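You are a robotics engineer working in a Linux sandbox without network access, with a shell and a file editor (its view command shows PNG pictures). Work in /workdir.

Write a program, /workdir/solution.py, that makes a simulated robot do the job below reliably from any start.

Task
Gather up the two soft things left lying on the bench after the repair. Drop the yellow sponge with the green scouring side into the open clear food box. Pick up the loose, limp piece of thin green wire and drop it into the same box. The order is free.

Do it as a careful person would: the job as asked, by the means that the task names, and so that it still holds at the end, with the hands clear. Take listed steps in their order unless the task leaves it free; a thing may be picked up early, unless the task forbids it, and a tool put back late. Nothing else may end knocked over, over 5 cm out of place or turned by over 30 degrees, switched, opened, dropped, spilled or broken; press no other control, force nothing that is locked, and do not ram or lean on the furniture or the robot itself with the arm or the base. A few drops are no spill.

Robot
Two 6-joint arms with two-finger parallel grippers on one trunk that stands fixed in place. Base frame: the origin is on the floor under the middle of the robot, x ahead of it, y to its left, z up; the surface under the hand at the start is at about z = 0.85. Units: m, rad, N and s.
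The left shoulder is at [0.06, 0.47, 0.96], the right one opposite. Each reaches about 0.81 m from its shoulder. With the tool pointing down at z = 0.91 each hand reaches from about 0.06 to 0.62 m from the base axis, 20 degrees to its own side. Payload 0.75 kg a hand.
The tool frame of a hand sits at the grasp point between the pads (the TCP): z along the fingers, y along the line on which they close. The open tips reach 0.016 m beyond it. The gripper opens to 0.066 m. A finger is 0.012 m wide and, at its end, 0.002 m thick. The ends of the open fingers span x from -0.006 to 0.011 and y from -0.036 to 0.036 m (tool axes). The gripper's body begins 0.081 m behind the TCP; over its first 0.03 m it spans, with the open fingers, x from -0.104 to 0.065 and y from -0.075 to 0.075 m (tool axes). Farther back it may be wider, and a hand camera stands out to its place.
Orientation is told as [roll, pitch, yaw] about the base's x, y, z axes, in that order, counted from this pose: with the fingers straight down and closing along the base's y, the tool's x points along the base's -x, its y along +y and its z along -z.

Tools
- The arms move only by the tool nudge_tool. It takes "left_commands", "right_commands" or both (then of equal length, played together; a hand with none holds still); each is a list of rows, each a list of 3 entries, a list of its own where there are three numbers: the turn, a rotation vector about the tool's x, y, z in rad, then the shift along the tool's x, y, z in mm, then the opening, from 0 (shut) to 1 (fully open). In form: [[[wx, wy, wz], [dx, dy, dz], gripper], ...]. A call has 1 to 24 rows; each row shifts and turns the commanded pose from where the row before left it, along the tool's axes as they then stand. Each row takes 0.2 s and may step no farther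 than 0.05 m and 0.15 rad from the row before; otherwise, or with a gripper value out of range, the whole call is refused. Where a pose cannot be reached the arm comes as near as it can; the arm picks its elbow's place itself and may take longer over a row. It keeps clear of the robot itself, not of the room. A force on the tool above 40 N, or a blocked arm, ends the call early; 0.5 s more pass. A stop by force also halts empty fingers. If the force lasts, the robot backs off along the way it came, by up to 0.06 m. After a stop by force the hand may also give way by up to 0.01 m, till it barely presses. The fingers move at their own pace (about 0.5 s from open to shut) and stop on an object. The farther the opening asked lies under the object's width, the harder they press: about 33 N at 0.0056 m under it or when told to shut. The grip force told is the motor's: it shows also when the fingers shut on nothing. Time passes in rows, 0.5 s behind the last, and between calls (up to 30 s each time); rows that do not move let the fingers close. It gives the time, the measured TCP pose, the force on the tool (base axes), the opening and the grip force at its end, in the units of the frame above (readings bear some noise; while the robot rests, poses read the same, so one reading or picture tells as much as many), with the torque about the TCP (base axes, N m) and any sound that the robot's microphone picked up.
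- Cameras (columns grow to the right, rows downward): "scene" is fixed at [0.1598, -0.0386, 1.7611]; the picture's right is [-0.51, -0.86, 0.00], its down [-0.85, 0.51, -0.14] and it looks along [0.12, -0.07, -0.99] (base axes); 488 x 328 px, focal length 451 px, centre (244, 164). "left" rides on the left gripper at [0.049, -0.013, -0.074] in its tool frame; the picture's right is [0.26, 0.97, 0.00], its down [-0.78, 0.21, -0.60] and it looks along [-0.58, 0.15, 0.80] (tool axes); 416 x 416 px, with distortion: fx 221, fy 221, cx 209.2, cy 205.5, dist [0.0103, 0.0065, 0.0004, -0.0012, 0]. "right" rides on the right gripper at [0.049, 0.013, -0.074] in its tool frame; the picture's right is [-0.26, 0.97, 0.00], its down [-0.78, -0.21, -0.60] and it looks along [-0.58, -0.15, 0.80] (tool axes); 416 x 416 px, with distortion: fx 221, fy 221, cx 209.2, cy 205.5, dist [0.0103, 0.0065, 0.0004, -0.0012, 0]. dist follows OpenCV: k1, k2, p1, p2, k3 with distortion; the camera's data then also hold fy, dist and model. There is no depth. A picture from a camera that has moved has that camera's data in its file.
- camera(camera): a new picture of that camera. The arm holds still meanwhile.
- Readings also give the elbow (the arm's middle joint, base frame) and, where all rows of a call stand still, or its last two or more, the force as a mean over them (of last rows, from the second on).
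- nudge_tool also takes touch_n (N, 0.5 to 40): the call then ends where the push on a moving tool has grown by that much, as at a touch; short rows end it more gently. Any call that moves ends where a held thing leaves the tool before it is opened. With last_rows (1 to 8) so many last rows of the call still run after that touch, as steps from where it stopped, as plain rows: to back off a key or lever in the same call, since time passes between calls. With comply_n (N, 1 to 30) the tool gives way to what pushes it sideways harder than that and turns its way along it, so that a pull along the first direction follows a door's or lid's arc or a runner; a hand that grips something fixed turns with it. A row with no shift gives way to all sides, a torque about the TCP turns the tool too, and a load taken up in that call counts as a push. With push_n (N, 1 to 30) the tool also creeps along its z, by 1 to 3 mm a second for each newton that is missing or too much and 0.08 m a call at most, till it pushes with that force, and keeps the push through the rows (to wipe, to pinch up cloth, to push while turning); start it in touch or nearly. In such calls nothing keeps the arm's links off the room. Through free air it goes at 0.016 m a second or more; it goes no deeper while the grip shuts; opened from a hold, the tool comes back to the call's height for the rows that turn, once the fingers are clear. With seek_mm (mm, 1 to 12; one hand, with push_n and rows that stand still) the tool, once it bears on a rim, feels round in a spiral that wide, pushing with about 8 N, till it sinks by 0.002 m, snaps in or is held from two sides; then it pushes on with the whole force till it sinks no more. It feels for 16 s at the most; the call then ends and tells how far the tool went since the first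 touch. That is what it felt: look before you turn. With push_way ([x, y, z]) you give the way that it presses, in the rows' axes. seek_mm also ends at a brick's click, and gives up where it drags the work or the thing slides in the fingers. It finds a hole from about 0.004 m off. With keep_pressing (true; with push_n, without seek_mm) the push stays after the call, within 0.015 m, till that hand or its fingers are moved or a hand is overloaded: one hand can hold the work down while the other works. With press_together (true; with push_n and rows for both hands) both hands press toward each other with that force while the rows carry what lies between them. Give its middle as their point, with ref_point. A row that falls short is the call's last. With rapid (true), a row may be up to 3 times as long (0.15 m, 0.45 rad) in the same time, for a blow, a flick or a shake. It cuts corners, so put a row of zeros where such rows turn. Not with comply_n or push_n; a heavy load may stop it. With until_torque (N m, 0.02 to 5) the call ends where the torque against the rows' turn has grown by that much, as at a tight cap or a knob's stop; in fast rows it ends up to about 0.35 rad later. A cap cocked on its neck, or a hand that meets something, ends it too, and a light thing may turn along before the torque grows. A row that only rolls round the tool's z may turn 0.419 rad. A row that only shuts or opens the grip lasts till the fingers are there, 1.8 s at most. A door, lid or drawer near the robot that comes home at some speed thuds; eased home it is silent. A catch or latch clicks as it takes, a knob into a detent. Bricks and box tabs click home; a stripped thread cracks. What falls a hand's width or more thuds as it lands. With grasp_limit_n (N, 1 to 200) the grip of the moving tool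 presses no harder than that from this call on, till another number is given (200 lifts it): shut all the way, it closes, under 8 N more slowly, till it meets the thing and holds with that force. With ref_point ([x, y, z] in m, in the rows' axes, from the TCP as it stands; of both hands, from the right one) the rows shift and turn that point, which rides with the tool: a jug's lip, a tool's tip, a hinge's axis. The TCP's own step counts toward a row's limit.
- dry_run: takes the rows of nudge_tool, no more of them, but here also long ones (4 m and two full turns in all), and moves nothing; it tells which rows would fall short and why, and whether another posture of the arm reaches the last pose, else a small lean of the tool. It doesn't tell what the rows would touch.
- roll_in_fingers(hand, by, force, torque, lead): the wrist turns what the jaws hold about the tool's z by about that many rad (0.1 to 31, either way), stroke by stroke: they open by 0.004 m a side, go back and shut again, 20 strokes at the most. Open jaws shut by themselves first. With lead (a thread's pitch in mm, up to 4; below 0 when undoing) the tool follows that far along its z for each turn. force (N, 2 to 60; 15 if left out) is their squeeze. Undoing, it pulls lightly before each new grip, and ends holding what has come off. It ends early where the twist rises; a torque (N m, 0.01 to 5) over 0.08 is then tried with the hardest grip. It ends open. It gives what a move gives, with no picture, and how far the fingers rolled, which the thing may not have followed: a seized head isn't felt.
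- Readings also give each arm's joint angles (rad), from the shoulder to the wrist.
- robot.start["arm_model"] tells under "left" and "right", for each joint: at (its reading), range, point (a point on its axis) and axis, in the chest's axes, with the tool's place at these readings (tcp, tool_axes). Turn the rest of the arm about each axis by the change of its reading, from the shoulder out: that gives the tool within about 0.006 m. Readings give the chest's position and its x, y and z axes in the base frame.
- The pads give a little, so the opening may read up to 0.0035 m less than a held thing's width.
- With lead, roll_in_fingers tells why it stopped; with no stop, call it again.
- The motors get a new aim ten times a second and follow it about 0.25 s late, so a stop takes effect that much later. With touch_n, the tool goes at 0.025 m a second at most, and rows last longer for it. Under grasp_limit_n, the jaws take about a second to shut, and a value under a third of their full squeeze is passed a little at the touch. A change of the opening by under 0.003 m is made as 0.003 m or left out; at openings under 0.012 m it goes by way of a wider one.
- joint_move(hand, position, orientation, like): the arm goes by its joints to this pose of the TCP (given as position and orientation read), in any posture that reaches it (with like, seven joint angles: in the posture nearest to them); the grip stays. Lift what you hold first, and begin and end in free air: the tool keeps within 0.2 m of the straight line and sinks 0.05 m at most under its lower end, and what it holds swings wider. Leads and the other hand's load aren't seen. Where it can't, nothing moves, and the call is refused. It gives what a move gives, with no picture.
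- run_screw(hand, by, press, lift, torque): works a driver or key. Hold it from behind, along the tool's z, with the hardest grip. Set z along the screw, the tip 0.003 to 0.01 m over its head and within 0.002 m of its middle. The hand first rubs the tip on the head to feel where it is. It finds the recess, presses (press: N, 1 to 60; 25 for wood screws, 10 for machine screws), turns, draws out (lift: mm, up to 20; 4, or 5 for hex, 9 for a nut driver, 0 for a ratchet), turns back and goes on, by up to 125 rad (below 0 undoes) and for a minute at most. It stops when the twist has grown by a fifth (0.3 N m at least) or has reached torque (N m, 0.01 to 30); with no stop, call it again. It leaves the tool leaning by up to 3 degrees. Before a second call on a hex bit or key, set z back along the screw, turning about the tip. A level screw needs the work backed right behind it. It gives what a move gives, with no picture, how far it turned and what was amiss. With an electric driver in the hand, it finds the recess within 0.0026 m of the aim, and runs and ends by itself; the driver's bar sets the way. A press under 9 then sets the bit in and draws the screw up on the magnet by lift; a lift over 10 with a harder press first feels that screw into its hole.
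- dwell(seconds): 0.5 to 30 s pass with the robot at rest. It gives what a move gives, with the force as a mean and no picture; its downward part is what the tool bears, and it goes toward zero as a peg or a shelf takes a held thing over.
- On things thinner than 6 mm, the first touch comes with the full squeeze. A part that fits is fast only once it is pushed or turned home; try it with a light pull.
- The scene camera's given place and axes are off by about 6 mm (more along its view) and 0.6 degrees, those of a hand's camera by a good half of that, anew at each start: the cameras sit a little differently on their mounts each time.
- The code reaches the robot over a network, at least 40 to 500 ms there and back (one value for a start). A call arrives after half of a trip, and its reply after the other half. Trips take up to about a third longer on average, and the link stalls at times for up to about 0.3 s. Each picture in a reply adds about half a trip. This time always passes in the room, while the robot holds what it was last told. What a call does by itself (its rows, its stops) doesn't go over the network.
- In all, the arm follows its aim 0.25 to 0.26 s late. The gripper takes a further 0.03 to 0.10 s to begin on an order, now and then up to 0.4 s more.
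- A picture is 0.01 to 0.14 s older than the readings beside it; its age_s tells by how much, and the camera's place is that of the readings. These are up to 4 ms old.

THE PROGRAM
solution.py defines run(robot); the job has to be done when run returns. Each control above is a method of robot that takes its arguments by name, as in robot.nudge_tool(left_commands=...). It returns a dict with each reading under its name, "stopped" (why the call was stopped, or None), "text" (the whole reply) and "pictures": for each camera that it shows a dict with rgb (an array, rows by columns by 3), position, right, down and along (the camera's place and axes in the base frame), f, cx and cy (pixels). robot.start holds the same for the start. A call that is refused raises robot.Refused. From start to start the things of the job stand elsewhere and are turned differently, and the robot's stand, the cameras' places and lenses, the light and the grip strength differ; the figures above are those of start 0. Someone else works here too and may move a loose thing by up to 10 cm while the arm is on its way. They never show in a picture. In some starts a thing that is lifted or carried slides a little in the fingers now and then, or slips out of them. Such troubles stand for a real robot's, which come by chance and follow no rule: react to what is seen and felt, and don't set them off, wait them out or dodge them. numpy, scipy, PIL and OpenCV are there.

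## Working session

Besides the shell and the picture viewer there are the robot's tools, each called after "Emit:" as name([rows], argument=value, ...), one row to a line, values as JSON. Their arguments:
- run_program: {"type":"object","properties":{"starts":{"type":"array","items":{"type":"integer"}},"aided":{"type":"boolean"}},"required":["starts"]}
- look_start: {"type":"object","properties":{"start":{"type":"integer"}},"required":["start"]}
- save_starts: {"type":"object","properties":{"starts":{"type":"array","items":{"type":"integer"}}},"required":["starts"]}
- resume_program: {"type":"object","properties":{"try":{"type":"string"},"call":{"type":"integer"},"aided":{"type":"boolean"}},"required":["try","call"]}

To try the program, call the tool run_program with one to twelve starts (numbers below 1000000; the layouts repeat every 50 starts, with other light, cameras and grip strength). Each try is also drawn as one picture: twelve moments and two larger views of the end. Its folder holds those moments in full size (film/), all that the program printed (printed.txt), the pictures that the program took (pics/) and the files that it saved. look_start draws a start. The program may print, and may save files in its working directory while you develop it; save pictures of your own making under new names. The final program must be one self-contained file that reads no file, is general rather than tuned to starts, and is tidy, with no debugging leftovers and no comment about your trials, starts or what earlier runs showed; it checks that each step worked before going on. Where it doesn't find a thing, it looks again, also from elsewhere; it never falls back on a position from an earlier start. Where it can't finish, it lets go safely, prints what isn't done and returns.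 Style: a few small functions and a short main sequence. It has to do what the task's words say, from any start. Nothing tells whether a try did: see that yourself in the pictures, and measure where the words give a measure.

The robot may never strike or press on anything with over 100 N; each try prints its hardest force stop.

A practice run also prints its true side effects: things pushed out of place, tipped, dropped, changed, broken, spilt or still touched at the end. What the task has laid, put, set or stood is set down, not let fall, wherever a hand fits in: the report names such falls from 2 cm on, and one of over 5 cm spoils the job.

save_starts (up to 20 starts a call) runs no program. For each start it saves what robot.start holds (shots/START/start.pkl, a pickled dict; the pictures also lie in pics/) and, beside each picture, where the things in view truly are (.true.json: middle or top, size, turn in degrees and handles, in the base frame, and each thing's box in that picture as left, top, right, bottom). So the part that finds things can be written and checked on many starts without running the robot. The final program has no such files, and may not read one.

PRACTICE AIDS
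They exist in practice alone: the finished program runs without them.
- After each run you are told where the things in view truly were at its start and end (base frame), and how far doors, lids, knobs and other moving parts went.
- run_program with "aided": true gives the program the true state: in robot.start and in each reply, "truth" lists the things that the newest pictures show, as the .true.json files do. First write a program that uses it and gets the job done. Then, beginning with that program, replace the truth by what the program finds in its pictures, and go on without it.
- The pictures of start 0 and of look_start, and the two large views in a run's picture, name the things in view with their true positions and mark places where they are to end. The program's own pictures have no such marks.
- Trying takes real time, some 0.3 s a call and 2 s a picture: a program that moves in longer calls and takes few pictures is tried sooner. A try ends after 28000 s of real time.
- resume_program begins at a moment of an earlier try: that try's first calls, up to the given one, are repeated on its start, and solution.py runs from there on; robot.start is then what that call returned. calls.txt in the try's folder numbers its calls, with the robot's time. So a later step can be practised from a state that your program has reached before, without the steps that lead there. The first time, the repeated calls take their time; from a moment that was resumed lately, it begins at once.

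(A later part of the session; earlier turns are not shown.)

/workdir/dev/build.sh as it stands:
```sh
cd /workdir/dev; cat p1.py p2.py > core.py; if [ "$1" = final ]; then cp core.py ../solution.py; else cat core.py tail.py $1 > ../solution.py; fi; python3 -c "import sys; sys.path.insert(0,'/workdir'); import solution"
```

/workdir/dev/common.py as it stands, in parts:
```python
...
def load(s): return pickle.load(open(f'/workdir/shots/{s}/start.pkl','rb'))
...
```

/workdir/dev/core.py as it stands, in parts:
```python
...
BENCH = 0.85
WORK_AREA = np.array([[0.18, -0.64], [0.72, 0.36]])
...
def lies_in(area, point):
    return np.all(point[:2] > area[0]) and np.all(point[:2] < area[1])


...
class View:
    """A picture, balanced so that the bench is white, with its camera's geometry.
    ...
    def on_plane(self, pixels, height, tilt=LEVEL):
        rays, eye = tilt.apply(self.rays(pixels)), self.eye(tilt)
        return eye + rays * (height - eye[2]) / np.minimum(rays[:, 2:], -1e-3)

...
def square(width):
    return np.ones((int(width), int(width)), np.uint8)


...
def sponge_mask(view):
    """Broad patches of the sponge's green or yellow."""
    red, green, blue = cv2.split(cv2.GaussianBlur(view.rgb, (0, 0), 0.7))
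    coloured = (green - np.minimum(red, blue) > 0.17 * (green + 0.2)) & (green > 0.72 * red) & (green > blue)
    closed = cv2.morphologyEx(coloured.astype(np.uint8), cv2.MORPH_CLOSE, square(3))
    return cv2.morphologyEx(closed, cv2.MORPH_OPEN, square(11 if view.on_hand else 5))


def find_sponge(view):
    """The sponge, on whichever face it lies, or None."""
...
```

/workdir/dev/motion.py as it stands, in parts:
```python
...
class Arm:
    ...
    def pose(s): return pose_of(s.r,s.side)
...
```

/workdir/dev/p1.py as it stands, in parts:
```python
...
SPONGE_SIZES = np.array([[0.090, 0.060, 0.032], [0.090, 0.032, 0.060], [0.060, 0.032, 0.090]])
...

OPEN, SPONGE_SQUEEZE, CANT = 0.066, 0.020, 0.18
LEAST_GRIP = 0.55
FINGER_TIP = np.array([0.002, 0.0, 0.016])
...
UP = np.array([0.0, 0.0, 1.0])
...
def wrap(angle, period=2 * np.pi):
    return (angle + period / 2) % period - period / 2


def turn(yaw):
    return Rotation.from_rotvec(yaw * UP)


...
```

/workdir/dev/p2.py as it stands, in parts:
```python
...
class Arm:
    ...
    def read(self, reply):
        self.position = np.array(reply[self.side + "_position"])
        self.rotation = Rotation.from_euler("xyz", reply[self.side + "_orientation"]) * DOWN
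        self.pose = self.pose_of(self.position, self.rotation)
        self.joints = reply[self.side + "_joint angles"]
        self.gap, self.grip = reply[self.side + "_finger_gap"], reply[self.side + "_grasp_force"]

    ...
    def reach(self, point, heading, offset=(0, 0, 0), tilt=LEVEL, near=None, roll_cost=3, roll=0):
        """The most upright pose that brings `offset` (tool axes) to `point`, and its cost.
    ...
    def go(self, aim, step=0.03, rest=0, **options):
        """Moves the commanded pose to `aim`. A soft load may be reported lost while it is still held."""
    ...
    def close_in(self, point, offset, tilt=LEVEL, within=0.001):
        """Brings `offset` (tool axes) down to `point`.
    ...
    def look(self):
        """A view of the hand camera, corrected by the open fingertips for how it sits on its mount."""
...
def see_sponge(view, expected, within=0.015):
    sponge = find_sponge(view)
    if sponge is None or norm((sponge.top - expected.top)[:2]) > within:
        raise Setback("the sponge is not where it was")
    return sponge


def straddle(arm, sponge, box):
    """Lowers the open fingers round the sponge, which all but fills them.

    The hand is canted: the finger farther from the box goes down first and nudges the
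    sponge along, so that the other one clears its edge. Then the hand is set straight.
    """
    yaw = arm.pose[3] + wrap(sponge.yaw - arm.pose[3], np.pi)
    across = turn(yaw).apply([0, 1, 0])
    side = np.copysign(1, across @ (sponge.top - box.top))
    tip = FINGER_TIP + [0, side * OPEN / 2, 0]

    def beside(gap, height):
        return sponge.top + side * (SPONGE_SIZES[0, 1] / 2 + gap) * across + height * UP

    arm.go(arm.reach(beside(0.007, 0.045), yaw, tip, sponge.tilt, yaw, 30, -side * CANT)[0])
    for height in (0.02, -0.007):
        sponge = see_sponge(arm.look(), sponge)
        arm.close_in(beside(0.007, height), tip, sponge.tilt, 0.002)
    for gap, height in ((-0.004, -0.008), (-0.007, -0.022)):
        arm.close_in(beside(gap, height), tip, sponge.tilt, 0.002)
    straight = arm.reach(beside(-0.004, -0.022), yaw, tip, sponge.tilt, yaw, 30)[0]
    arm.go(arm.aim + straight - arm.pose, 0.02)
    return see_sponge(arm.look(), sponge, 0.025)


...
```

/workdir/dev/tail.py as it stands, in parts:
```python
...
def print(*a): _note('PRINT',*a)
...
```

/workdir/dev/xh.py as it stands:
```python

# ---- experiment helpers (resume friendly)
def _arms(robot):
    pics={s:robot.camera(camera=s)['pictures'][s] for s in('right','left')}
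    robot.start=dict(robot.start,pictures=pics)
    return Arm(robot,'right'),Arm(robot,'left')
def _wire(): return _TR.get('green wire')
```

```bash
cd /workdir; ls runs | tail -20; for s in 2 16 17; do echo == $s; cat runs/026_start$s/res.txt; done; head -60 runs/026_start16/notes.txt
```

```text
018_start10
018_start3
018_start5
018_start6
018_start7
018_start8
019_start6
020_start0
021_start3
022_start7
023_start0
024_start4
025_start0
025_start10
025_start3
025_start6
025_start7
026_start16
026_start17
026_start2
== 2
r pic4 lean[-1  2] push7 top0.882 og0.1 s0.94>0.84 dt1 held[-3  0  6] 42/6.4 skew18
r pic8 lean[-3  1] push4 top0.882 og0.0 s0.95>0.91 dt1 held[0 0 6] 42/6.3 skew18
r pic12 lean[-2 -1] push8 top0.894 og0.0 s0.96>0.53 dt15 held[2 0 5] 42/4.3 skew35
r pic16 lean[-2  3] push13 top0.893 og0.0 s0.94>0.72 dt14 held[5 0 7] 41/5.4 skew31
ERR r pic17  the sponge is not where it was
ERR r pic24  stopped in row 5 (right hand): the held thing left the tool; the commanded pose is now the
ERR r pic34  the sponge is not where it was
== 16
ERR r pic4  the sponge is not where it was
== 17
r pic4 lean[2 0] push3 top0.882 og0.1 s0.96>0.95 dt1 held[0 0 7] 41/6.5 skew18
r pic8 lean[ 0 -1] push7 top0.895 og0.7 s0.95>0.51 dt16 held[4 0 5] 41/4.6 skew32
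ERR r pic9  the sponge is not where it was
r pic19 lean[-1 -1] push2 top0.882 og0.0 s0.95>0.92 dt1 held[2 0 6] 42/6.9 skew18
ERR r pic23  the sponge is not where it was
      TRUE sponge (0.562, -0.335, 0.866) 0.882
      TRUE food box (0.518, 0.024, 0.88) -172.0 0
      TRUE green wire (0.563, -0.218, 0.851) 0.851
1 t3.4 r park<clear_away [ 237.4 -560.4 1096.1] [ 1 -1 17] Fz -0.8 gap 0.0659 0.0  
2 t4.4 r park<clear_away [ 238.8 -559.4 1095.8] [ 0  0 17] Fz -8.3 gap 0.0659 0.1  
3 t7.3 l park<clear_away [ 238.4  558.9 1094.8] [ -1   0 -17] Fz -7.6 gap 0.0659 0.1  
4 t8.3 l park<clear_away [ 239.2  559.8 1094.7] [ -1   0 -17] Fz -9.9 gap 0.0659 0.2  
5 PIC 0 scene look_from_above
     find_box top[521  27 909] yaw7.9 tilt[0. 0.] h60 s1.00
     find_sponge top[ 564 -332  880] yaw84.4 tilt[ 0. -0.] h32 s0.93
     free_spot [405. -85. 850.]
6 t12.8 r look_at<pick_sponge [ 558.5 -363.2  999.9] [ 1  0 84] Fz -7.8 gap 0.0659 0.1  
7 PIC 1 right look_at<pick_sponge
     find_sponge top[ 559 -332  889] yaw85.6 tilt[-1.3 -0.1] h32 s0.93
8 t15.1 r straddle<pick_sponge [ 562.8 -332.9  946.7] [10 -8 85] Fz -6.3 gap 0.0659 0.1  
9 PIC 2 right straddle<pick_sponge
     find_sponge top[ 565 -337  893] yaw85.6 tilt[-3.3 -0.4] h32 s0.88
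10 t16.7 r close_in<straddle [ 572.6 -336.7  936.1] [ 7 -7 86] Fz 4.7 gap 0.0659 0.0  
11 t17.7 r close_in<straddle [ 572.5 -337.4  935.1] [ 7 -7 86] Fz 5.7 gap 0.0659 0.0  
12 PIC 3 right straddle<pick_sponge
     find_sponge top[ 563 -337  888] yaw85.8 tilt[-2.7 -0.9] h32 s0.91
13 t19.5 r close_in<straddle [ 568.5 -337.7  913. ] [ 8 -7 86] Fz 6.1 gap 0.0659 0.1  
14 t20.5 r close_in<straddle [ 568.8 -336.8  904.3] [ 8 -7 86] Fz 6.3 gap 0.0659 0.0  
15 t21.5 r close_in<straddle [ 568.1 -336.4  900.5] [ 8 -7 86] Fz 5.7 gap 0.0659 0.1  
16 t22.4 r close_in<straddle [ 559.1 -335.2  902.1] [11 -7 86] Fz 2.1 gap 0.0659 0.1  
      TRUE sponge (0.557, -0.334, 0.866) 0.882
17 t23.6 r close_in<straddle [ 555.7 -336.   893.3] [12 -7 86] Fz 5.9 gap 0.0659 0.0  
      TRUE sponge (0.553, -0.333, 0.866) 0.882
18 t24.5 r close_in<straddle [ 556.1 -335.9  889.8] [12 -7 85] Fz 6.6 gap 0.0659 0.0  
19 t26.3 r straddle<pick_sponge [ 553.3 -335.4  868.8] [ 3 -2 85] Fz 5.0 gap 0.0651 0.1  
      TRUE sponge (0.545, -0.328, 0.883) 0.915
20 PIC 4 right straddle<pick_sponge
     find_sponge None
21 t28.7 r rise<empty_hand [ 556.  -335.1  965.2] [ 4 -2 85] Fz -7.6 gap 0.0659 0.0  
22 t31.6 r park<clear_away [ 247.  -558.8 1095.1] [ 1  1 17] Fz 5.1 gap 0.0659 0.1  
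23 t32.6 r park<clear_away [ 243.2 -560.6 1096.2] [ 1  1 17] Fz 2.1 gap 0.0659 0.2  
24 PIC 5 scene look_from_above
     find_sponge None
25 PIC 6 scene look_from_above
```

```bash
cd /workdir/dev; cat pics.py ov.py summ.py; grep -n "def pick_sponge" -A32 p2_old.py
```

```text
import sys; from common import *
run=sys.argv[1]; log=pickle.load(open(glob.glob(f'/workdir/runs/{run}')[0]+'/log.pkl','rb'))
idx=[int(a) for a in sys.argv[2].split(',')] if len(sys.argv)>2 else range(len(log)); k=float(sys.argv[3]) if len(sys.argv)>3 else 0.6
ims=[label(cv2.resize(log[i]['pic']['rgb'],None,fx=k*416/log[i]['pic']['rgb'].shape[1],fy=k*416/log[i]['pic']['rgb'].shape[1],interpolation=cv2.INTER_AREA),f"{i} {log[i]['who'][:12]}") for i in idx]
save('a.png',grid(ims,min(len(ims),int(1500/416/k))))
import sys; from common import *; import core as c
run=sys.argv[1]; log=pickle.load(open(glob.glob(f'/workdir/runs/{run}')[0]+'/log.pkl','rb')); k=float(sys.argv[3]) if len(sys.argv)>3 else 0.8
ims=[]
for i in map(int,sys.argv[2].split(',')):
    e=log[i]; im=np.ascontiguousarray(e['pic']['rgb']).copy()
    v=c.View(e['pic'],None if e['cam']=='scene' else np.array(e['read'][e['cam']+'_position']))
    if len(sys.argv)>4:
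        for ct in cv2.findContours(c.sponge_mask(v),cv2.RETR_EXTERNAL,cv2.CHAIN_APPROX_NONE)[0]: im[ct[:,0,1],ct[:,0,0]]=(255,0,0)
    ims.append(label(cv2.resize(im,None,fx=k,fy=k,interpolation=cv2.INTER_AREA),f"{i} {e['who'][:12]}"))
save('a.png',grid(ims,min(len(ims),int(1500/416/k))))
import sys,glob,re,numpy as np
for d in sorted(glob.glob(f'/workdir/runs/{sys.argv[1]}*'),key=lambda d:(d.split('/')[-1][:3],int(d.split('start')[-1]))):
    try: L=open(d+'/notes.txt').read().split('\n')
    except Exception: print(d,'no notes'); continue
    ev=[]; T={}; t=''
    for l in L:
        m=re.match(r'\d+ t([\d.]+) ',l)
        if m: t=m.group(1)
        m=re.match(r'\s+TRUE (\w+ ?\w*) \(([^)]*)\)(.*)',l)
        if m: T[m.group(1).strip()]=(np.array(eval(m.group(2))),m.group(3).split())
        if l.startswith('PRINT'): ev.append(f'[{t}] '+l[6:].replace('Starting over: ','')[:70])
        if 'Traceback' in l: ev.append('CRASH '+[x for x in L if x][-1][:100])
        if re.match(r'\s+moved_box top',l): ev.append(f'[{t}] moved')
        if re.match(r'\s+free_spot',l): ev.append(f'[{t}] relay'+re.sub(r'\s+',' ',l[14:]))
        if re.match(r'\s+(wire|sponge)_is_in True',l): ev.append(l.split()[0][0].upper()+'in')
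        if 'thud' in l: ev.append('thud')
    out=''
    if len(T)==3:
        b,x=T['food box']; a=np.radians(float(x[0])); Rm=np.array([[np.cos(a),np.sin(a),0],[-np.sin(a),np.cos(a),0],[0,0,1]])
        out=' '.join(f"{k[0]}{np.round(Rm@(T[k][0]-[b[0],b[1],.85])*1000).astype(int).tolist()}" for k in ('green wire','sponge'))
    print(d.split('/')[-1],f't={t}',out,'|',' '.join(ev))
292:def pick_sponge(arm, sponge, box):
293-    """Grips the sponge across its width; returns its corners in the tool's axes."""
294-    sponge = see_sponge(arm.look_at(sponge.top, sponge.yaw, 0.13))
295-    arm.go(arm.reach(sponge.top + 0.045 * UP, sponge.yaw, FINGER_TIP, sponge.tilt, arm.pose[3], 30)[0])
296-    for clearance in (0.018, 0.006, 0.006):
297-        sponge = see_sponge(arm.look(), sponge)
298-        arm.close_in(sponge.top + clearance * UP, FINGER_TIP, sponge.tilt)
299-    arm.close_in(sponge.top - 0.016 * UP, FINGER_TIP, sponge.tilt, 0.002)
300-    see_sponge(arm.look(), sponge, 0.008)
301-    held = (sponge.tilt * arm.rotation).inv().apply(sponge_corners(sponge) - arm.position)
302-    arm.set_opening(sponge.size[1] - SPONGE_SQUEEZE)
303-    lift(arm, "sponge")
304-    return held - [0, held[:, 1].mean(), 0]
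305-
306-
307-def stretch_of(wire, index):
308-    """The middle and the direction of the stretch of wire round one of its points."""
309-    around = wire[norm(wire - wire[index]) < 0.01]
310-    return around.mean(0), direction(around)
311-
312-
313-def wire_grasp(wire, box):
314-    """The stretch to pinch: near the wire's middle, and clear of the box."""
315-    farthest = norm(wire[:, None] - wire).max(1)
316-    return stretch_of(wire, np.argmin(farthest + 2 * (0.035 - beyond_rim(box, wire)).clip(0)))
317-
318-
319-def see_wire(view, expected=None):
320-    wire = find_wire(view)
321-    if wire is None or (expected is not None and norm(wire - expected).min() > 0.015):
322-        raise Setback("the wire is not where it was")
323-    return wire
324-
```

```bash
cd /workdir/dev; cat ../runs/025_start*/res.txt | head -50; python3 - <<'E'
s=open('p2.py').read()
a=s.index('def straddle'); b=s.index('def pick_sponge')
s=s[:a]+'''def straddle(arm, sponge, box):
    """Lowers the open fingers round the sponge, which all but fills them.

    The hand is slightly canted: the finger farther from the box goes down first and
    nudges the sponge along, so that the other one clears its edge.
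    """
    yaw = arm.pose[3] + wrap(sponge.yaw - arm.pose[3], np.pi)
    across = turn(yaw).apply([0, 1, 0])
    side = np.copysign(1, across @ (sponge.top - box.top))
    tip = FINGER_TIP + [0, side * OPEN / 2, 0]

    def beside(gap, height):
        return sponge.top + side * (SPONGE_SIZES[0, 1] / 2 + gap) * across + height * UP

    arm.go(arm.reach(beside(0.005, 0.045), yaw, tip, sponge.tilt, yaw, 30, -side * CANT)[0])
    for height in (0.015, -0.006):
        sponge = see_sponge(arm.look(), sponge)
        arm.close_in(beside(0.005, height), tip, sponge.tilt, 0.0015)
    for gap, height in ((0, -0.006), (-0.002, -0.021)):
        arm.close_in(beside(gap, height), tip, sponge.tilt, 0.0015)
    return see_sponge(arm.look(), sponge)


'''+s[b:]
open('p2.py','w').write(s)
s=open('p1.py').read().replace('0.066, 0.020, 0.18','0.066, 0.020, 0.09'); open('p1.py','w').write(s)
E
sh build.sh "xh.py x4.py"
```

```text
C 5 0.0/28.1>0.0/27.9>0.0/28.1>0.0/27.3
D 9 1.9/3.2>1.8/3.0>1.8/2.8>1.8/2.6
F 13 13.2/1.7>0.0/29.9>0.0/30.4>0.0/28.5
C 17 0.0/27.3>0.0/27.3>0.0/27.0>0.0/26.4
D 21 2.0/2.7>1.9/2.6>1.9/3.0>1.9/2.8
F 25 0.7/23.4>0.7/23.4>0.7/23.6>0.7/23.5
C 29 0.0/27.5>0.0/27.4>0.0/27.7>0.0/26.8
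D 33 2.0/2.8>1.8/2.8>1.8/2.3>1.8/2.5
F 37 1.7/3.7>1.6/3.8>1.6/3.5>1.6/3.5
C 41 0.0/30.7>0.0/29.7>0.0/29.9>0.0/30.1
D 45 2.4/1.3>1.9/1.1>1.9/1.3>1.9/1.0
F 49 4.4/2.5>0.0/24.8>0.0/24.8>0.0/25.5
C 53 0.0/27.3>0.0/26.4>0.0/26.2>0.0/26.2
D 57 2.4/1.1>0.0/16.4>2.1/0.0>2.0/2.9
F 61 0.0/23.1>0.0/22.3>0.0/22.3>0.0/22.7
C 65 0.0/27.6>0.0/27.6>0.0/27.4>0.0/27.7
D 69 0.0/26.6>2.0/0.1>1.5/2.3>1.5/2.0
F 73 STUCK1 0.0/29.6>0.0/29.6>0.0/29.4>0.0/28.5
C 77 0.0/25.6>0.0/25.9>0.0/26.1>0.0/26.4
D 81 MISS 2.1/0.2>0.2/31.1>2.6/0.0>2.6/0.0
F 85 0.0/29.1>0.0/30.0>0.0/29.9>0.0/29.5
C 89 0.0/27.1>0.0/27.2>0.0/27.7>0.0/27.6
D 93 MISS 9.5/1.6>2.0/0.0>2.0/0.0>2.0/0.1
F 97 1.7/2.6>1.8/2.6>1.8/3.5>1.8/2.4
C 101 0.0/28.1>0.0/28.2>0.0/28.0>0.0/27.6
D 105 2.3/0.9>2.1/0.1>0.0/27.7>1.7/3.4
F 109 0.0/24.9>0.0/25.2>0.0/24.9>0.0/24.8
C 113 0.0/28.8>0.0/28.2>0.0/29.5>0.0/27.7
D 117 1.9/2.3>1.9/2.1>1.9/1.7>1.9/1.6
F 121 0.0/23.0>0.0/22.1>0.0/22.2>0.0/21.7
C 125 0.0/28.4>0.0/28.5>0.0/28.0>0.0/28.1
D 129 1.7/4.4>1.6/4.0>1.6/3.5>1.6/2.9
F 133 0.0/29.8>0.0/29.6>0.0/29.6>0.0/29.5
C 137 0.0/30.6>0.0/29.5>0.0/30.2>0.0/28.1
D 141 0.5/20.9>1.8/2.5>1.8/2.3>1.8/2.8
F 145 0.0/24.7>0.0/24.0>0.0/24.4>0.0/24.0
C 149 0.0/27.0>0.0/25.9>0.0/26.2>0.0/26.1
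D 153 1.7/0.7>1.8/1.1>1.8/1.3>1.8/0.9
F 157 0.0/24.6>0.0/23.0>0.0/23.8>0.0/24.9
C 161 0.0/26.9>0.0/27.0>0.0/26.5>0.0/26.8
D 165 1.5/1.9>1.5/1.6>1.4/0.8>1.5/1.6
F 169 0.0/28.7>0.0/28.1>0.0/27.8>0.0/27.9
C 173 0.0/27.2>0.0/26.2>0.0/26.7>0.0/26.5
D 177 0.0/29.6>1.9/1.6!>2.1/0.5>2.2/6.5
F 181 0.1/21.5>0.0/21.7>0.0/21.5>0.0/21.3
C 185 0.0/28.1>0.0/27.5>0.0/27.2>0.0/27.6
D 189 0.0/30.5>2.1/0.5>2.1/0.7>0.0/27.1
F 193 0.0/19.6>0.0/19.1>0.0/19.4>0.0/19.1
C 197 0.0/28.8>0.0/28.7>0.0/29.1>0.0/29.1
D 201 MISS 11.0/1.5>2.0/0.1>2.0/0.1>2.0/0.0
```

Emit:
run_program(starts=[2,16,17], aided=true)

```text
start 2: the program ran to its end; ended at 186 s after 177 calls; force stops 0; side effects: sponge on the floor; picture: runs/027_start2/film.png
truly, at the start (base frame, m): sponge middle [0.357, -0.137, 0.866]; food box middle [0.471, 0.025, 0.88], turned 51.0 degrees; green wire middle [0.563, -0.118, 0.851]
truly, at the end (base frame, m): sponge middle [0.063, -0.302, 0.016]; food box middle [0.471, 0.025, 0.88], turned 51.0 degrees; green wire middle [0.563, -0.118, 0.851]
truly, parts that move: front left wheel turns from 0 (shut) to 360 (open) degrees: -0 at the start, -0 to -0 on the way, -0 at the end; servo lead turns from 0 (shut) to 50 (open) degrees: -0 at the start, -0 to -0 on the way, -0 at the end; suspension arm turns from 0 (shut) to 7 (open) degrees: -0 at the start, -0 to -0 on the way, -0 at the end; servo lead turns from 0 (shut) to 50 (open) degrees: -0 at the start, -0 to -0 on the way, -0 at the end; servo lead turns from 0 (shut) to 50 (open) degrees: 0 at the start, 0 to 0 on the way, 0 at the end; servo lead turns from 0 (shut) to 50 (open) degrees: -0 at the start, -0 to -0 on the way, -0 at the end

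start 16: the program ran to its end; ended at 307 s after 229 calls; force stops 0; side effects: none; picture: runs/027_start16/film.png
truly, at the start (base frame, m): sponge middle [0.562, -0.335, 0.866]; food box middle [0.518, 0.024, 0.88], turned -172.0 degrees; green wire middle [0.563, -0.218, 0.851]
truly, at the end (base frame, m): sponge middle [0.426, -0.078, 0.883]; food box middle [0.518, 0.024, 0.88], turned -172.0 degrees; green wire middle [0.563, -0.218, 0.851]
truly, parts that move: servo lead turns from 0 (shut) to 50 (open) degrees: -0 at the start, -0 to -0 on the way, -0 at the end; front left wheel turns from 0 (shut) to 360 (open) degrees: -0 at the start, -0 to -0 on the way, -0 at the end; transmitter power switch slides from 0 (shut) to 12 (open) mm: 0 at the start, 0 to 0 on the way, 0 at the end; suspension arm turns from 0 (shut) to 7 (open) degrees: -0 at the start, -0 to -0 on the way, -0 at the end; rear left wheel turns from 0 (shut) to 360 (open) degrees: -0 at the start, -0 to -0 on the way, -0 at the end; steering wheel turns from 0 (shut) to 90 (open) degrees: 45 at the start, 45 to 45 on the way, 45 at the end; motor fan turns from 0 (shut) to 360 (open) degrees: -0 at the start, -0 to -0 on the way, -0 at the end; suspension arm turns from 0 (shut) to 7 (open) degrees: -0 at the start, -0 to -0 on the way, -0 at the end

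start 17: the program ran to its end; ended at 280 s after 227 calls; force stops 0; side effects: sponge on the floor; picture: runs/027_start17/film.png
truly, at the start (base frame, m): sponge middle [0.332, -0.184, 0.866]; food box middle [0.391, 0.098, 0.88], turned -14.0 degrees; green wire middle [0.513, -0.118, 0.851]
truly, at the end (base frame, m): food box middle [0.391, 0.098, 0.88], turned -14.0 degrees; green wire middle [0.513, -0.118, 0.851]; throttle slider middle [0.587, -0.492, 0.892], slid to -0.0 (shut 0.0, open 0.04); transmitter power switch middle [0.595, -0.538, 0.892], slid to 0.0 (shut 0.0, open 0.012); steering wheel middle [0.607, -0.6, 0.894], turned to 45.0 degrees (shut 0.0, open 90.0)
truly, parts that move: throttle slider slides from 0 (shut) to 40 (open) mm: -0 at the start, -0 to -0 on the way, -0 at the end; transmitter power switch slides from 0 (shut) to 12 (open) mm: 0 at the start, 0 to 0 on the way, 0 at the end; steering wheel turns from 0 (shut) to 90 (open) degrees: 45 at the start, 45 to 45 on the way, 45 at the end; front left wheel turns from 0 (shut) to 360 (open) degrees: -0 at the start, -0 to -0 on the way, -0 at the end; servo lead turns from 0 (shut) to 50 (open) degrees: -0 at the start, -0 to -0 on the way, -0 at the end; servo lead turns from 0 (shut) to 50 (open) degrees: 0 at the start, 0 to 0 on the way, 0 at the end; suspension arm turns from 0 (shut) to 7 (open) degrees: -0 at the start, -0 to -0 on the way, -0 at the end; servo lead turns from 0 (shut) to 50 (open) degrees: -0 at the start, -0 to -0 on the way, -0 at the end
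```

```bash
cd /workdir; for s in 2 16 17; do echo == $s; cat runs/027_start$s/res.txt; done
```

```text
== 2
r pic4 lean[-1 -5] push7 top0.882 og0.1 s0.96>0.92 dt2 held[ 2  0 16] 41/4.7 skew20
r pic8 lean[ 0 -8] push3 top0.882 og0.1 s0.93>0.93 dt1 held[ 3  0 18] 41/4.2 skew20
r pic12 lean[ 1 -8] push4 top0.883 og0.1 s0.95>0.94 dt1 held[ 3  0 17] 41/4.4 skew20
r pic16 lean[5 7] push77 top0.882 og0.0 s0.95>0.93 dt0 held[ 3  0 19] 41/3.9 skew19
r pic20 lean[ 0 -5] push5 top0.882 og0.1 s0.92>0.93 dt0 held[ 3  0 16] 41/4.5 skew20
r pic24 lean[ 6 -1] push3 top0.882 og0.4 s0.95>0.94 dt1 held[ 3  0 15] 41/4.7 skew20
r pic28 lean[ 5 -1] push4 top0.882 og0.1 s0.96>0.95 dt1 held[ 2  0 16] 41/5.0 skew20
ERR r pic29  the sponge is not where it was
== 16
ERR r pic4  the fingers missed the sponge
r pic10 lean[0 6] push6 top0.882 og0.4 s0.95>0.95 dt1 held[ 2  0 14] 41/5.0 skew20
r pic14 lean[ 0 -8] push3 top0.882 og0.1 s0.95>0.95 dt1 held[ 4  0 18] 40/3.9 skew19
r pic18 lean[ 7 -5] push6 top0.882 og0.0 s0.90>0.87 dt0 held[ 2  0 17] 40/4.3 skew20
ERR r pic19  the sponge is not where it was
r pic28 lean[3 7] push4 top0.882 og0.0 s0.94>0.93 dt1 held[ 2  0 16] 40/4.5 skew18
r pic32 lean[4 5] push5 top0.882 og0.5 s0.93>0.89 dt1 held[ 1  0 12] 41/5.7 skew21
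r pic36 lean[ 8 -3] push6 top0.882 og0.0 s0.89>0.88 dt1 held[ 2  0 16] 41/4.6 skew19
ERR l pic40  the sponge is not where it was
== 17
r pic4 lean[8 2] push4 top0.884 og0.1 s0.96>0.92 dt3 held[ 2  0 15] 41/4.8 skew19
ERR r pic5  the sponge is not where it was
r pic12 lean[7 1] push4 top0.882 og0.0 s0.96>0.94 dt0 held[ 0  0 14] 41/6.1 skew20
r pic16 lean[ 3 -7] push4 top0.882 og0.2 s0.97>0.94 dt1 held[ 3  0 16] 41/5.1 skew20
r pic20 lean[7 6] push5 top0.882 og0.1 s0.96>0.94 dt1 held[ 2  0 18] 41/4.8 skew19
r pic24 lean[ 2 -6] push5 top0.882 og0.3 s0.96>0.95 dt1 held[ 2  0 16] 41/5.3 skew19
r pic28 lean[8 0] push4 top0.882 og0.1 s0.95>0.94 dt1 held[ 1  0 16] 41/5.1 skew20
r pic32 lean[ 8 -1] push4 top0.882 og0.5 s0.96>0.95 dt1 held[ 2  0 16] 41/4.7 skew20
l pic36 lean[ -7 -12] push5 top0.882 og0.0 s0.93>0.86 dt0 held[ 2  0 18] 41/4.5 skew21
ERR r pic37  the sponge is not where it was
```

```bash
cd /workdir; f(){ awk "/ PIC $2 /{p=1} p{print; n++} n>=$3{exit}" runs/027_start$1/notes.txt | cut -c1-220; echo; }; f 2 28 22; f 16 4 12; f 16 18 20; f 17 4 20; f 17 36 20
```

```text
161 PIC 28 right straddle<pick_sponge
     find_sponge top[ 369 -124  884] yaw162.4 tilt[ 0.3 -1.6] h32 s0.95
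162 t168.9 r set_opening<pick_sponge [ 370.8 -126.6  883.6] [  5   1 -17] Fz 6.5 gap 0.0418 5.1  
      TRUE sponge (0.37, -0.122, 0.866) 0.883
163 t170.7 r rise<pick_sponge [ 367.7 -130.4  981. ] [  3   2 -17] Fz -9.7 gap 0.0414 5.0  
      TRUE sponge (0.366, -0.126, 0.96) 0.98
164 t172.5 r carry<set_down [ 368.9 -131.4  989.7] [ 0  0 23] Fz -3.2 gap 0.0414 4.9  
      TRUE sponge (0.367, -0.128, 0.968) 0.989
165 t174.5 r close_in<set_down [ 372.9 -127.8  916.4] [ 0 -1 23] Fz 6.2 gap 0.0414 5.1  
      TRUE sponge (0.372, -0.124, 0.895) 0.916
166 t175.7 r close_in<set_down [ 370.8 -130.8  892.7] [ 0 -1 23] Fz 6.3 gap 0.0414 4.9  
      TRUE sponge (0.37, -0.128, 0.871) 0.893
167 t176.4 r close_in<set_down [ 371.2 -130.6  888.4] [ 0 -1 23] Fz 7.5 gap 0.0414 5.6  
      TRUE sponge (0.37, -0.128, 0.868) 0.888
168 t177.2 r close_in<set_down [ 370.8 -130.8  885.6] [ 0  0 23] Fz 6.4 gap 0.0418 5.4  
      TRUE sponge (0.37, -0.128, 0.867) 0.886
169 t179.0 r set_opening<set_down [ 370.9 -131.   885.4] [ 0  0 23] Fz 1.5 gap 0.0659 0.0  
      TRUE sponge (0.37, -0.129, 0.866) 0.882
170 t181.0 r rise [ 368.2 -132.5  980.3] [-1  2 23] Fz -9.1 gap 0.0659 0.2  
      TRUE sponge (0.367, -0.122, 0.938) 0.966
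171 t182.0 r look_at<pick_sponge [ 344.3 -139.8 1005.3] [ 0  1 23] Fz 5.6 gap 0.0659 0.0  
      TRUE sponge (0.345, -0.129, 0.965) 0.991

20 PIC 4 right straddle<pick_sponge
      TRUE sponge (0.562, -0.335, 0.867) 0.885
     find_sponge top[ 564 -338  892] yaw85.0 tilt[-4.1 -4.6] h32 s0.82
21 t26.8 r set_opening<pick_sponge [ 560.1 -335.3  889.2] [ 6 -1 86] Fz 1.4 gap 0.04 4.2  
      TRUE sponge (0.56, -0.335, 0.866) 0.883
22 t28.2 r rise<pick_sponge [ 558.9 -335.9  890.2] [ 6  0 86] Fz 3.1 gap 0.04 3.9 stopped in row 1 (right hand): the held thing left the tool; the commanded pose is now the measured one ['stopped in row 1 (right hand): t
      TRUE sponge (0.56, -0.335, 0.866) 0.884
23 t30.4 r rise<pick_sponge [ 559.1 -336.5  979.6] [ 2  0 86] Fz -7.5 gap 0.0389 0.0  
      TRUE sponge (0.557, -0.337, 0.866) 0.882
24 PIC 5 right wire_at_fingers<empty_hand
     wire_at_fingers False
25 t33.7 r park<clear_away [ 243.3 -561.9 1100.1] [ 0 -1 18] Fz 6.4 gap 0.0659 0.1  

93 PIC 18 right straddle<pick_sponge
     find_sponge top[ 579 -324  886] yaw129.0 tilt[-4.7 -0.2] h32 s0.87
94 t115.6 r set_opening<pick_sponge [ 577.5 -326.   885.3] [  9   2 -49] Fz 7.8 gap 0.0407 5.6  
95 t117.6 r rise<pick_sponge [ 575.3 -327.2  977.3] [  7   3 -49] Fz -8.5 gap 0.0403 4.3  
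      TRUE sponge (0.577, -0.326, 0.953) 0.973
96 t121.4 r carry<set_down [ 564.8 -332.5  990. ] [ 0  0 55] Fz -8.1 gap 0.0403 4.2  
      TRUE sponge (0.565, -0.334, 0.967) 0.991
97 t123.7 r close_in<set_down [ 567.5 -330.5  916.2] [ 0 -1 55] Fz 5.4 gap 0.0403 4.7  
      TRUE sponge (0.568, -0.332, 0.894) 0.917
98 t125.0 r close_in<set_down [ 563.5 -330.5  896.9] [ 0  0 55] Fz 5.7 gap 0.0403 5.2  
      TRUE sponge (0.564, -0.332, 0.874) 0.898
99 t126.1 r close_in<set_down [ 564.8 -330.7  887.5] [ 0 -1 55] Fz 7.0 gap 0.0407 5.4  
      TRUE sponge (0.565, -0.332, 0.868) 0.888
100 t127.7 r set_opening<set_down [ 564.5 -331.2  886.4] [ 0  0 55] Fz 4.3 gap 0.0655 0.1  
      TRUE sponge (0.566, -0.332, 0.866) 0.882
101 t129.6 r rise [ 562.5 -331.7  977.1] [ 1  1 55] Fz -7.7 gap 0.0655 0.0  
      TRUE sponge (0.569, -0.336, 0.938) 0.965
102 t130.8 r look_at<pick_sponge [ 548.3 -354.4 1000.2] [ 1  1 53] Fz 6.6 gap 0.0655 0.1  
      TRUE sponge (0.553, -0.36, 0.962) 0.988
103 PIC 19 right look_at<pick_sponge

20 PIC 4 right straddle<pick_sponge
      TRUE sponge (0.332, -0.18, 0.867) 0.884
     find_sponge top[ 329 -178  885] yaw5.5 tilt[-4.5 -0.1] h32 s0.92
21 t23.3 r set_opening<pick_sponge [ 330.9 -177.2  883.7] [8 1 7] Fz 4.3 gap 0.0418 5.5  
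      TRUE sponge (0.332, -0.179, 0.867) 0.883
22 t25.1 r rise<pick_sponge [ 328.8 -179.3  974.2] [6 3 7] Fz -8.7 gap 0.0414 4.8  
      TRUE sponge (0.329, -0.181, 0.954) 0.973
23 t28.6 r carry<set_down [ 327.1 -196.9  971.3] [  1   1 101] Fz 0.1 gap 0.0414 5.2  
      TRUE sponge (0.328, -0.202, 0.951) 0.97
24 t30.4 r close_in<set_down [ 323.7 -198.2  918.6] [  0   0 101] Fz 7.3 gap 0.0414 5.2  
      TRUE sponge (0.326, -0.203, 0.899) 0.918
25 t31.6 r close_in<set_down [ 325.  -195.9  890.7] [  0   0 101] Fz 7.4 gap 0.0414 5.0  
      TRUE sponge (0.327, -0.201, 0.871) 0.89
26 t32.4 r close_in<set_down [ 326.3 -197.3  884.9] [  0   0 101] Fz 8.7 gap 0.0414 5.2  
      TRUE sponge (0.328, -0.201, 0.867) 0.884
27 t33.2 r close_in<set_down [ 325.9 -197.5  883.2] [  0   0 101] Fz 9.0 gap 0.0418 5.2  
      TRUE sponge (0.328, -0.201, 0.867) 0.883
28 t34.6 r set_opening<set_down [ 325.6 -197.7  881.2] [  0   0 101] Fz 5.4 gap 0.0657 0.1  
      TRUE sponge (0.328, -0.201, 0.866) 0.882
29 t36.4 r rise [ 324.8 -199.   976.7] [  2   2 101] Fz -9.7 gap 0.0657 0.6  

197 PIC 36 left straddle<pick_sponge
     find_sponge top[356 -42 887] yaw110.7 tilt[-0.6  0.6] h32 s0.86
198 t230.9 l set_opening<pick_sponge [354.5 -39.9 887.9] [  9 -12 -68] Fz 1.0 gap 0.041 5.5  
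      TRUE sponge (0.362, -0.037, 0.866) 0.883
199 t232.9 l rise<pick_sponge [353.6 -39.7 961. ] [  2 -14 -66] Fz -7.6 gap 0.0407 4.5  
      TRUE sponge (0.359, -0.039, 0.935) 0.956
200 t235.2 l carry<set_down [343.4 -31.4 966.5] [   6  -10 -119] Fz -7.9 gap 0.0407 4.3  
      TRUE sponge (0.347, -0.031, 0.94) 0.96
201 t237.0 l close_in<set_down [342.4 -32.3 910.8] [   6  -10 -119] Fz 2.9 gap 0.0407 4.3  
      TRUE sponge (0.346, -0.032, 0.884) 0.904
202 t238.0 l close_in<set_down [344.8 -34.2 900.2] [   8  -11 -119] Fz 4.7 gap 0.0407 4.2  
      TRUE sponge (0.349, -0.034, 0.874) 0.893
203 t239.0 l close_in<set_down [343.9 -32.8 893. ] [   8  -11 -119] Fz 2.1 gap 0.041 4.9  
      TRUE sponge (0.348, -0.033, 0.868) 0.886
204 t239.9 l close_in<set_down [344. -32. 889.] [   8  -11 -119] Fz 7.0 gap 0.041 5.1  
      TRUE sponge (0.348, -0.032, 0.866) 0.883
205 t240.7 l close_in<set_down [343.6 -32.8 888.6] [   8  -11 -119] Fz 6.5 gap 0.041 5.6  
      TRUE sponge (0.348, -0.033, 0.866) 0.883
206 t241.6 l close_in<set_down [343.7 -32.7 886.1] [   8  -11 -119] Fz 8.1 gap 0.0414 5.0  
      TRUE sponge (0.348, -0.033, 0.866) 0.882
```

```bash
cd /workdir/dev; cat common.py; tail -12 ../runs/027_start16/notes.txt | cut -c1-200; grep -n "find_sponge None" -B3 ../runs/026_start17/notes.txt | cut -c1-150 | head -40; python3 ov.py 027_start16 40,41,42,43 0.9 m
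```

```text
import pickle, json, numpy as np, cv2, os, glob
def load(s): return pickle.load(open(f'/workdir/shots/{s}/start.pkl','rb'))
def truth(s):
    T={}
    for c in ('scene','right','left'):
        for t in json.load(open(f'/workdir/shots/{s}/pics/000_{c}.true.json'))['things']:
            T.setdefault(t['name'],t)
    return T
def save(name,rgb): cv2.imwrite('/workdir/view/'+name, np.ascontiguousarray(rgb[...,::-1]))
def grid(ims,n):
    h=max(i.shape[0] for i in ims); w=max(i.shape[1] for i in ims)
    ims=[np.pad(i,((0,h-i.shape[0]),(0,w-i.shape[1]),(0,0))) for i in ims]
    while len(ims)%n: ims.append(np.zeros_like(ims[0]))
    return np.vstack([np.hstack(ims[i:i+n]) for i in range(0,len(ims),n)])
def label(im,t):
    im=np.ascontiguousarray(im).copy(); cv2.putText(im,str(t),(4,16),0,0.55,(255,0,255),2); return im
222 t297.8 l close_in<straddle [414.4 -72.7 871.7] [  6 -29 -60] Fz 3.6 gap 0.0659 0.0  
      TRUE sponge (0.426, -0.078, 0.883) 0.915
223 PIC 40 left straddle<pick_sponge
     find_sponge None
224 PIC 41 right wire_at_fingers<empty_hand
     wire_at_fingers False
225 t300.8 l rise<empty_hand [409.1 -77.7 958.6] [  0 -30 -55] Fz -7.1 gap 0.0659 0.0  
226 t305.1 l park<clear_away [ 236.8  557.4 1094.9] [ -1   0 -18] Fz -9.0 gap 0.0659 0.0  
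227 t306.1 l park<clear_away [ 238.   559.5 1095.9] [ -1   0 -17] Fz -9.3 gap 0.0659 0.1  
228 PIC 42 scene look_from_above
     find_sponge None
229 PIC 43 scene look_from_above
90-      TRUE sponge (0.345, -0.231, 0.98) 1.004
91-52 PIC 9 right look_at<pick_sponge
92-      TRUE sponge (0.345, -0.231, 0.981) 1.004
93:     find_sponge None
--
212-      TRUE sponge (0.315, -0.19, 0.883) 0.915
213-119 PIC 23 right straddle<pick_sponge
214-      TRUE sponge (0.315, -0.189, 0.883) 0.915
215:     find_sponge None
--
220-122 t168.2 r park<clear_away [ 236.9 -556.7 1096.9] [ 0  1 17] Fz -10.1 gap 0.0657 0.1  
221-123 t169.0 r park<clear_away [ 237.1 -558.7 1097. ] [ 0  1 17] Fz -8.2 gap 0.0657 0.0  
222-124 PIC 25 scene look_from_above
223:     find_sponge None
```

View /workdir/view/a.png

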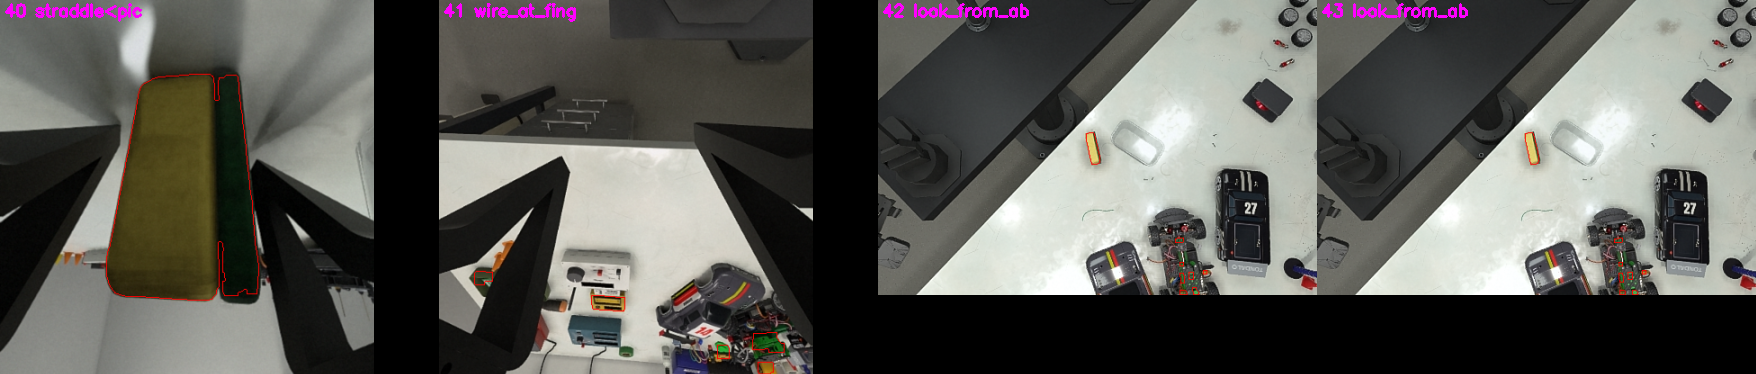

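```bash
cd /workdir/dev; cat > t5.py <<'E'
from common import *; import core as c
from core import *
def view_of(e): return c.View(e['pic'],None if e['cam']=='scene' else np.array(e['read'][e['cam']+'_position']))
for run,idx in (('027_start16',[37,38,39,40,42]),('026_start16',[4,5]),('026_start17',[23,25])):
    log=pickle.load(open(f'/workdir/runs/{run}/log.pkl','rb'))
    for i in idx:
        view=view_of(log[i]); mask=sponge_mask(view)
        black = ((view.grey < 0.33) & (cv2.dilate(mask, square(5)) == 0)).astype(np.uint8)
        hidden = cv2.dilate(black, square(9), borderValue=1)
        for contour in cv2.findContours(mask, cv2.RETR_EXTERNAL, cv2.CHAIN_APPROX_NONE)[0]:
            pixels = contour[:, 0]
            patch = view.on_plane(pixels, BENCH + SPONGE_SIZES[0, 2])
            middle, sides, angle = cv2.minAreaRect(patch[:, :2].astype(np.float32))
            if not(0.05<max(sides)<0.5 and lies_in(WORK_AREA,np.array(middle))): continue
            edge = pixels[hidden[pixels[:, 1], pixels[:, 0]] == 0]
            inner = view.rgb[cv2.erode(cv2.drawContours(0 * mask, [contour], 0, 1, cv2.FILLED), square(3)) > 0]
            green = inner[:, 1] > 1.15 * inner[:, 0]
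            print(run,i,np.round(middle,3),np.round(sides,3),'green',green.mean().round(2),'std',(inner[:, 1].std()/ inner[:, 1].mean()).round(2),'ystd',(inner[~green, 1].std()/ inner[~green, 1].mean()).round(2) if (~green).any() else None,'edge',round(len(edge)/len(pixels),2))
        s=find_sponge(view); print('   ->',s and (s.top.round(3),s.size,round(s.score,2)))
E
python3 t5.py; sed -n '/ PIC 36 /,/ PIC 40 /p' ../runs/027_start16/notes.txt | cut -c1-150
```

```text
027_start16 37 [ 0.413 -0.076] [0.063 0.106] green 0.85 std 0.12 ystd 0.1 edge 1.0
   -> (array([ 0.417, -0.086,  0.89 ]), array([0.09 , 0.06 , 0.032]), np.float64(0.9))
027_start16 38 [ 0.417 -0.079] [0.064 0.094] green 1.0 std 0.1 ystd None edge 0.69
   -> (array([ 0.415, -0.079,  0.887]), array([0.09 , 0.06 , 0.032]), np.float64(0.95))
027_start16 39 [ 0.414 -0.074] [0.064 0.102] green 0.84 std 0.21 ystd 0.08 edge 0.81
   -> (array([ 0.413, -0.081,  0.883]), array([0.09 , 0.06 , 0.032]), np.float64(0.65))
   -> None
027_start16 42 [ 0.428 -0.074] [0.032 0.104] green 0.07 std 0.21 ystd 0.13 edge 1.0
   -> None
026_start16 4 [ 0.549 -0.253] [0.068 0.252] green 0.19 std 0.45 ystd 0.36 edge 0.59
   -> None
026_start16 5 [ 0.548 -0.325] [0.035 0.1  ] green 0.06 std 0.19 ystd 0.11 edge 1.0
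   -> None
026_start17 23 [ 0.34  -0.134] [0.225 0.074] green 0.16 std 0.37 ystd 0.23 edge 0.41
   -> None
026_start17 25 [ 0.656 -0.219] [0.013 0.096] green 0.0 std 0.03 ystd 0.03 edge 0.6
026_start17 25 [ 0.309 -0.21 ] [0.116 0.035] green 0.19 std 0.29 ystd 0.15 edge 0.63
   -> None
190 PIC 36 right straddle<pick_sponge
     find_sponge top[ 570 -321  887] yaw160.5 tilt[-5.6  0.3] h32 s0.88
191 t253.3 r set_opening<pick_sponge [ 570.1 -322.5  886.1] [  9   0 -19] Fz 5.5 gap 0.0407 5.5  
      TRUE sponge (0.57, -0.32, 0.866) 0.883
192 t255.3 r rise<pick_sponge [ 566.2 -323.   978.6] [  8   2 -19] Fz -8.5 gap 0.0407 4.6  
      TRUE sponge (0.566, -0.321, 0.956) 0.975
193 t259.9 r carry<set_down [403.3 -85.4 985.5] [  0   1 122] Fz -7.9 gap 0.0407 5.5  
      TRUE sponge (0.407, -0.089, 0.964) 0.987
194 t262.1 r close_in<set_down [405.7 -83.1 913.3] [ -1   0 122] Fz 6.1 gap 0.0407 4.6  
      TRUE sponge (0.409, -0.086, 0.892) 0.915
195 t263.2 r close_in<set_down [404.1 -82.3 891.5] [ -1   0 122] Fz 2.6 gap 0.0407 4.7  
      TRUE sponge (0.407, -0.085, 0.87) 0.892
196 t264.2 r close_in<set_down [403.8 -82.2 888.8] [ -1   0 122] Fz 7.3 gap 0.0407 5.3  
      TRUE sponge (0.407, -0.085, 0.869) 0.89
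197 t265.1 r close_in<set_down [403.4 -83.2 886.1] [  0   0 122] Fz 7.2 gap 0.0407 5.0  
      TRUE sponge (0.407, -0.085, 0.868) 0.887
198 t266.7 r set_opening<set_down [403.4 -83.5 885.7] [  0   0 122] Fz 5.4 gap 0.0659 0.0  
      TRUE sponge (0.407, -0.085, 0.866) 0.882
199 t268.7 r rise [403.2 -83.  982.8] [  2   1 122] Fz -8.6 gap 0.0659 0.1  
      TRUE sponge (0.419, -0.083, 0.866) 0.882
200 t272.2 r park [ 238.  -560.7 1094.8] [ 1  0 18] Fz -8.3 gap 0.0659 0.1  
201 t273.2 r park [ 238.6 -559.6 1096.3] [ 0  0 17] Fz -9.0 gap 0.0659 0.1  
202 t278.2 l look_at<pick_sponge [371.9 -25.8 990.5] [  0 -16 -58] Fz -7.8 gap 0.0659 0.1  
203 PIC 37 left look_at<pick_sponge
     find_sponge top[419 -88 888] yaw119.1 tilt[-3.1 -1.1] h32 s0.91
204 t280.5 l straddle<pick_sponge [411.  -78.8 944.9] [  5 -30 -61] Fz 4.7 gap 0.0659 0.1  
205 PIC 38 left straddle<pick_sponge
     find_sponge top[418 -81 885] yaw119.3 tilt[-1.6 -0.5] h32 s0.95
206 t282.2 l close_in<straddle [412.5 -79.3 923.8] [  6 -30 -61] Fz 6.1 gap 0.0659 0.0  
207 t283.1 l close_in<straddle [411.6 -76.8 917.3] [  6 -29 -61] Fz 4.3 gap 0.0659 0.0  
208 t284.1 l close_in<straddle [410.3 -74.4 912.1] [  6 -28 -61] Fz 0.8 gap 0.0659 0.0  
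209 t285.1 l close_in<straddle [409.9 -74.5 912.4] [  6 -28 -60] Fz -2.3 gap 0.0659 0.1  
210 t286.0 l close_in<straddle [409.1 -75.2 912.7] [  6 -28 -61] Fz -0.9 gap 0.0659 0.1  
211 t287.0 l close_in<straddle [409.7 -76.6 913.8] [  6 -28 -61] Fz 1.1 gap 0.0659 0.1  
212 PIC 39 left straddle<pick_sponge
     find_sponge top[416 -83 882] yaw119.3 tilt[-4.4  2.7] h32 s0.64
213 t288.6 l close_in<straddle [410.4 -78.5 900.8] [  6 -29 -61] Fz 4.9 gap 0.0659 0.0  
214 t289.6 l close_in<straddle [410.  -77.1 895.6] [  6 -29 -61] Fz 7.2 gap 0.0659 0.0  
215 t290.6 l close_in<straddle [410.  -77.4 892.1] [  6 -29 -61] Fz 7.0 gap 0.0659 0.1  
      TRUE sponge (0.419, -0.083, 0.866) 0.883
216 t291.7 l close_in<straddle [412.6 -75.1 888.7] [  7 -28 -61] Fz 3.4 gap 0.0659 0.0  
      TRUE sponge (0.421, -0.081, 0.869) 0.89
217 t293.0 l close_in<straddle [415.9 -74.6 884.5] [  8 -29 -62] Fz 7.4 gap 0.0659 0.0  
      TRUE sponge (0.423, -0.08, 0.872) 0.897
218 t294.0 l close_in<straddle [416.3 -73.9 880.2] [  8 -29 -62] Fz 8.9 gap 0.0659 0.0  
      TRUE sponge (0.425, -0.079, 0.874) 0.901
219 t294.9 l close_in<straddle [416.5 -72.3 876.1] [  8 -29 -62] Fz 2.8 gap 0.0659 0.2  
      TRUE sponge (0.426, -0.077, 0.875) 0.906
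220 t295.9 l close_in<straddle [415.5 -72.2 873.5] [  8 -28 -61] Fz 5.9 gap 0.0659 0.0  
      TRUE sponge (0.426, -0.077, 0.875) 0.908
221 t296.8 l close_in<straddle [415.8 -71.6 872. ] [  7 -29 -61] Fz 3.2 gap 0.0655 0.0  
      TRUE sponge (0.427, -0.077, 0.883) 0.915
222 t297.8 l close_in<straddle [414.4 -72.7 871.7] [  6 -29 -60] Fz 3.6 gap 0.0659 0.0  
      TRUE sponge (0.426, -0.078, 0.883) 0.915
223 PIC 40 left straddle<pick_sponge
```

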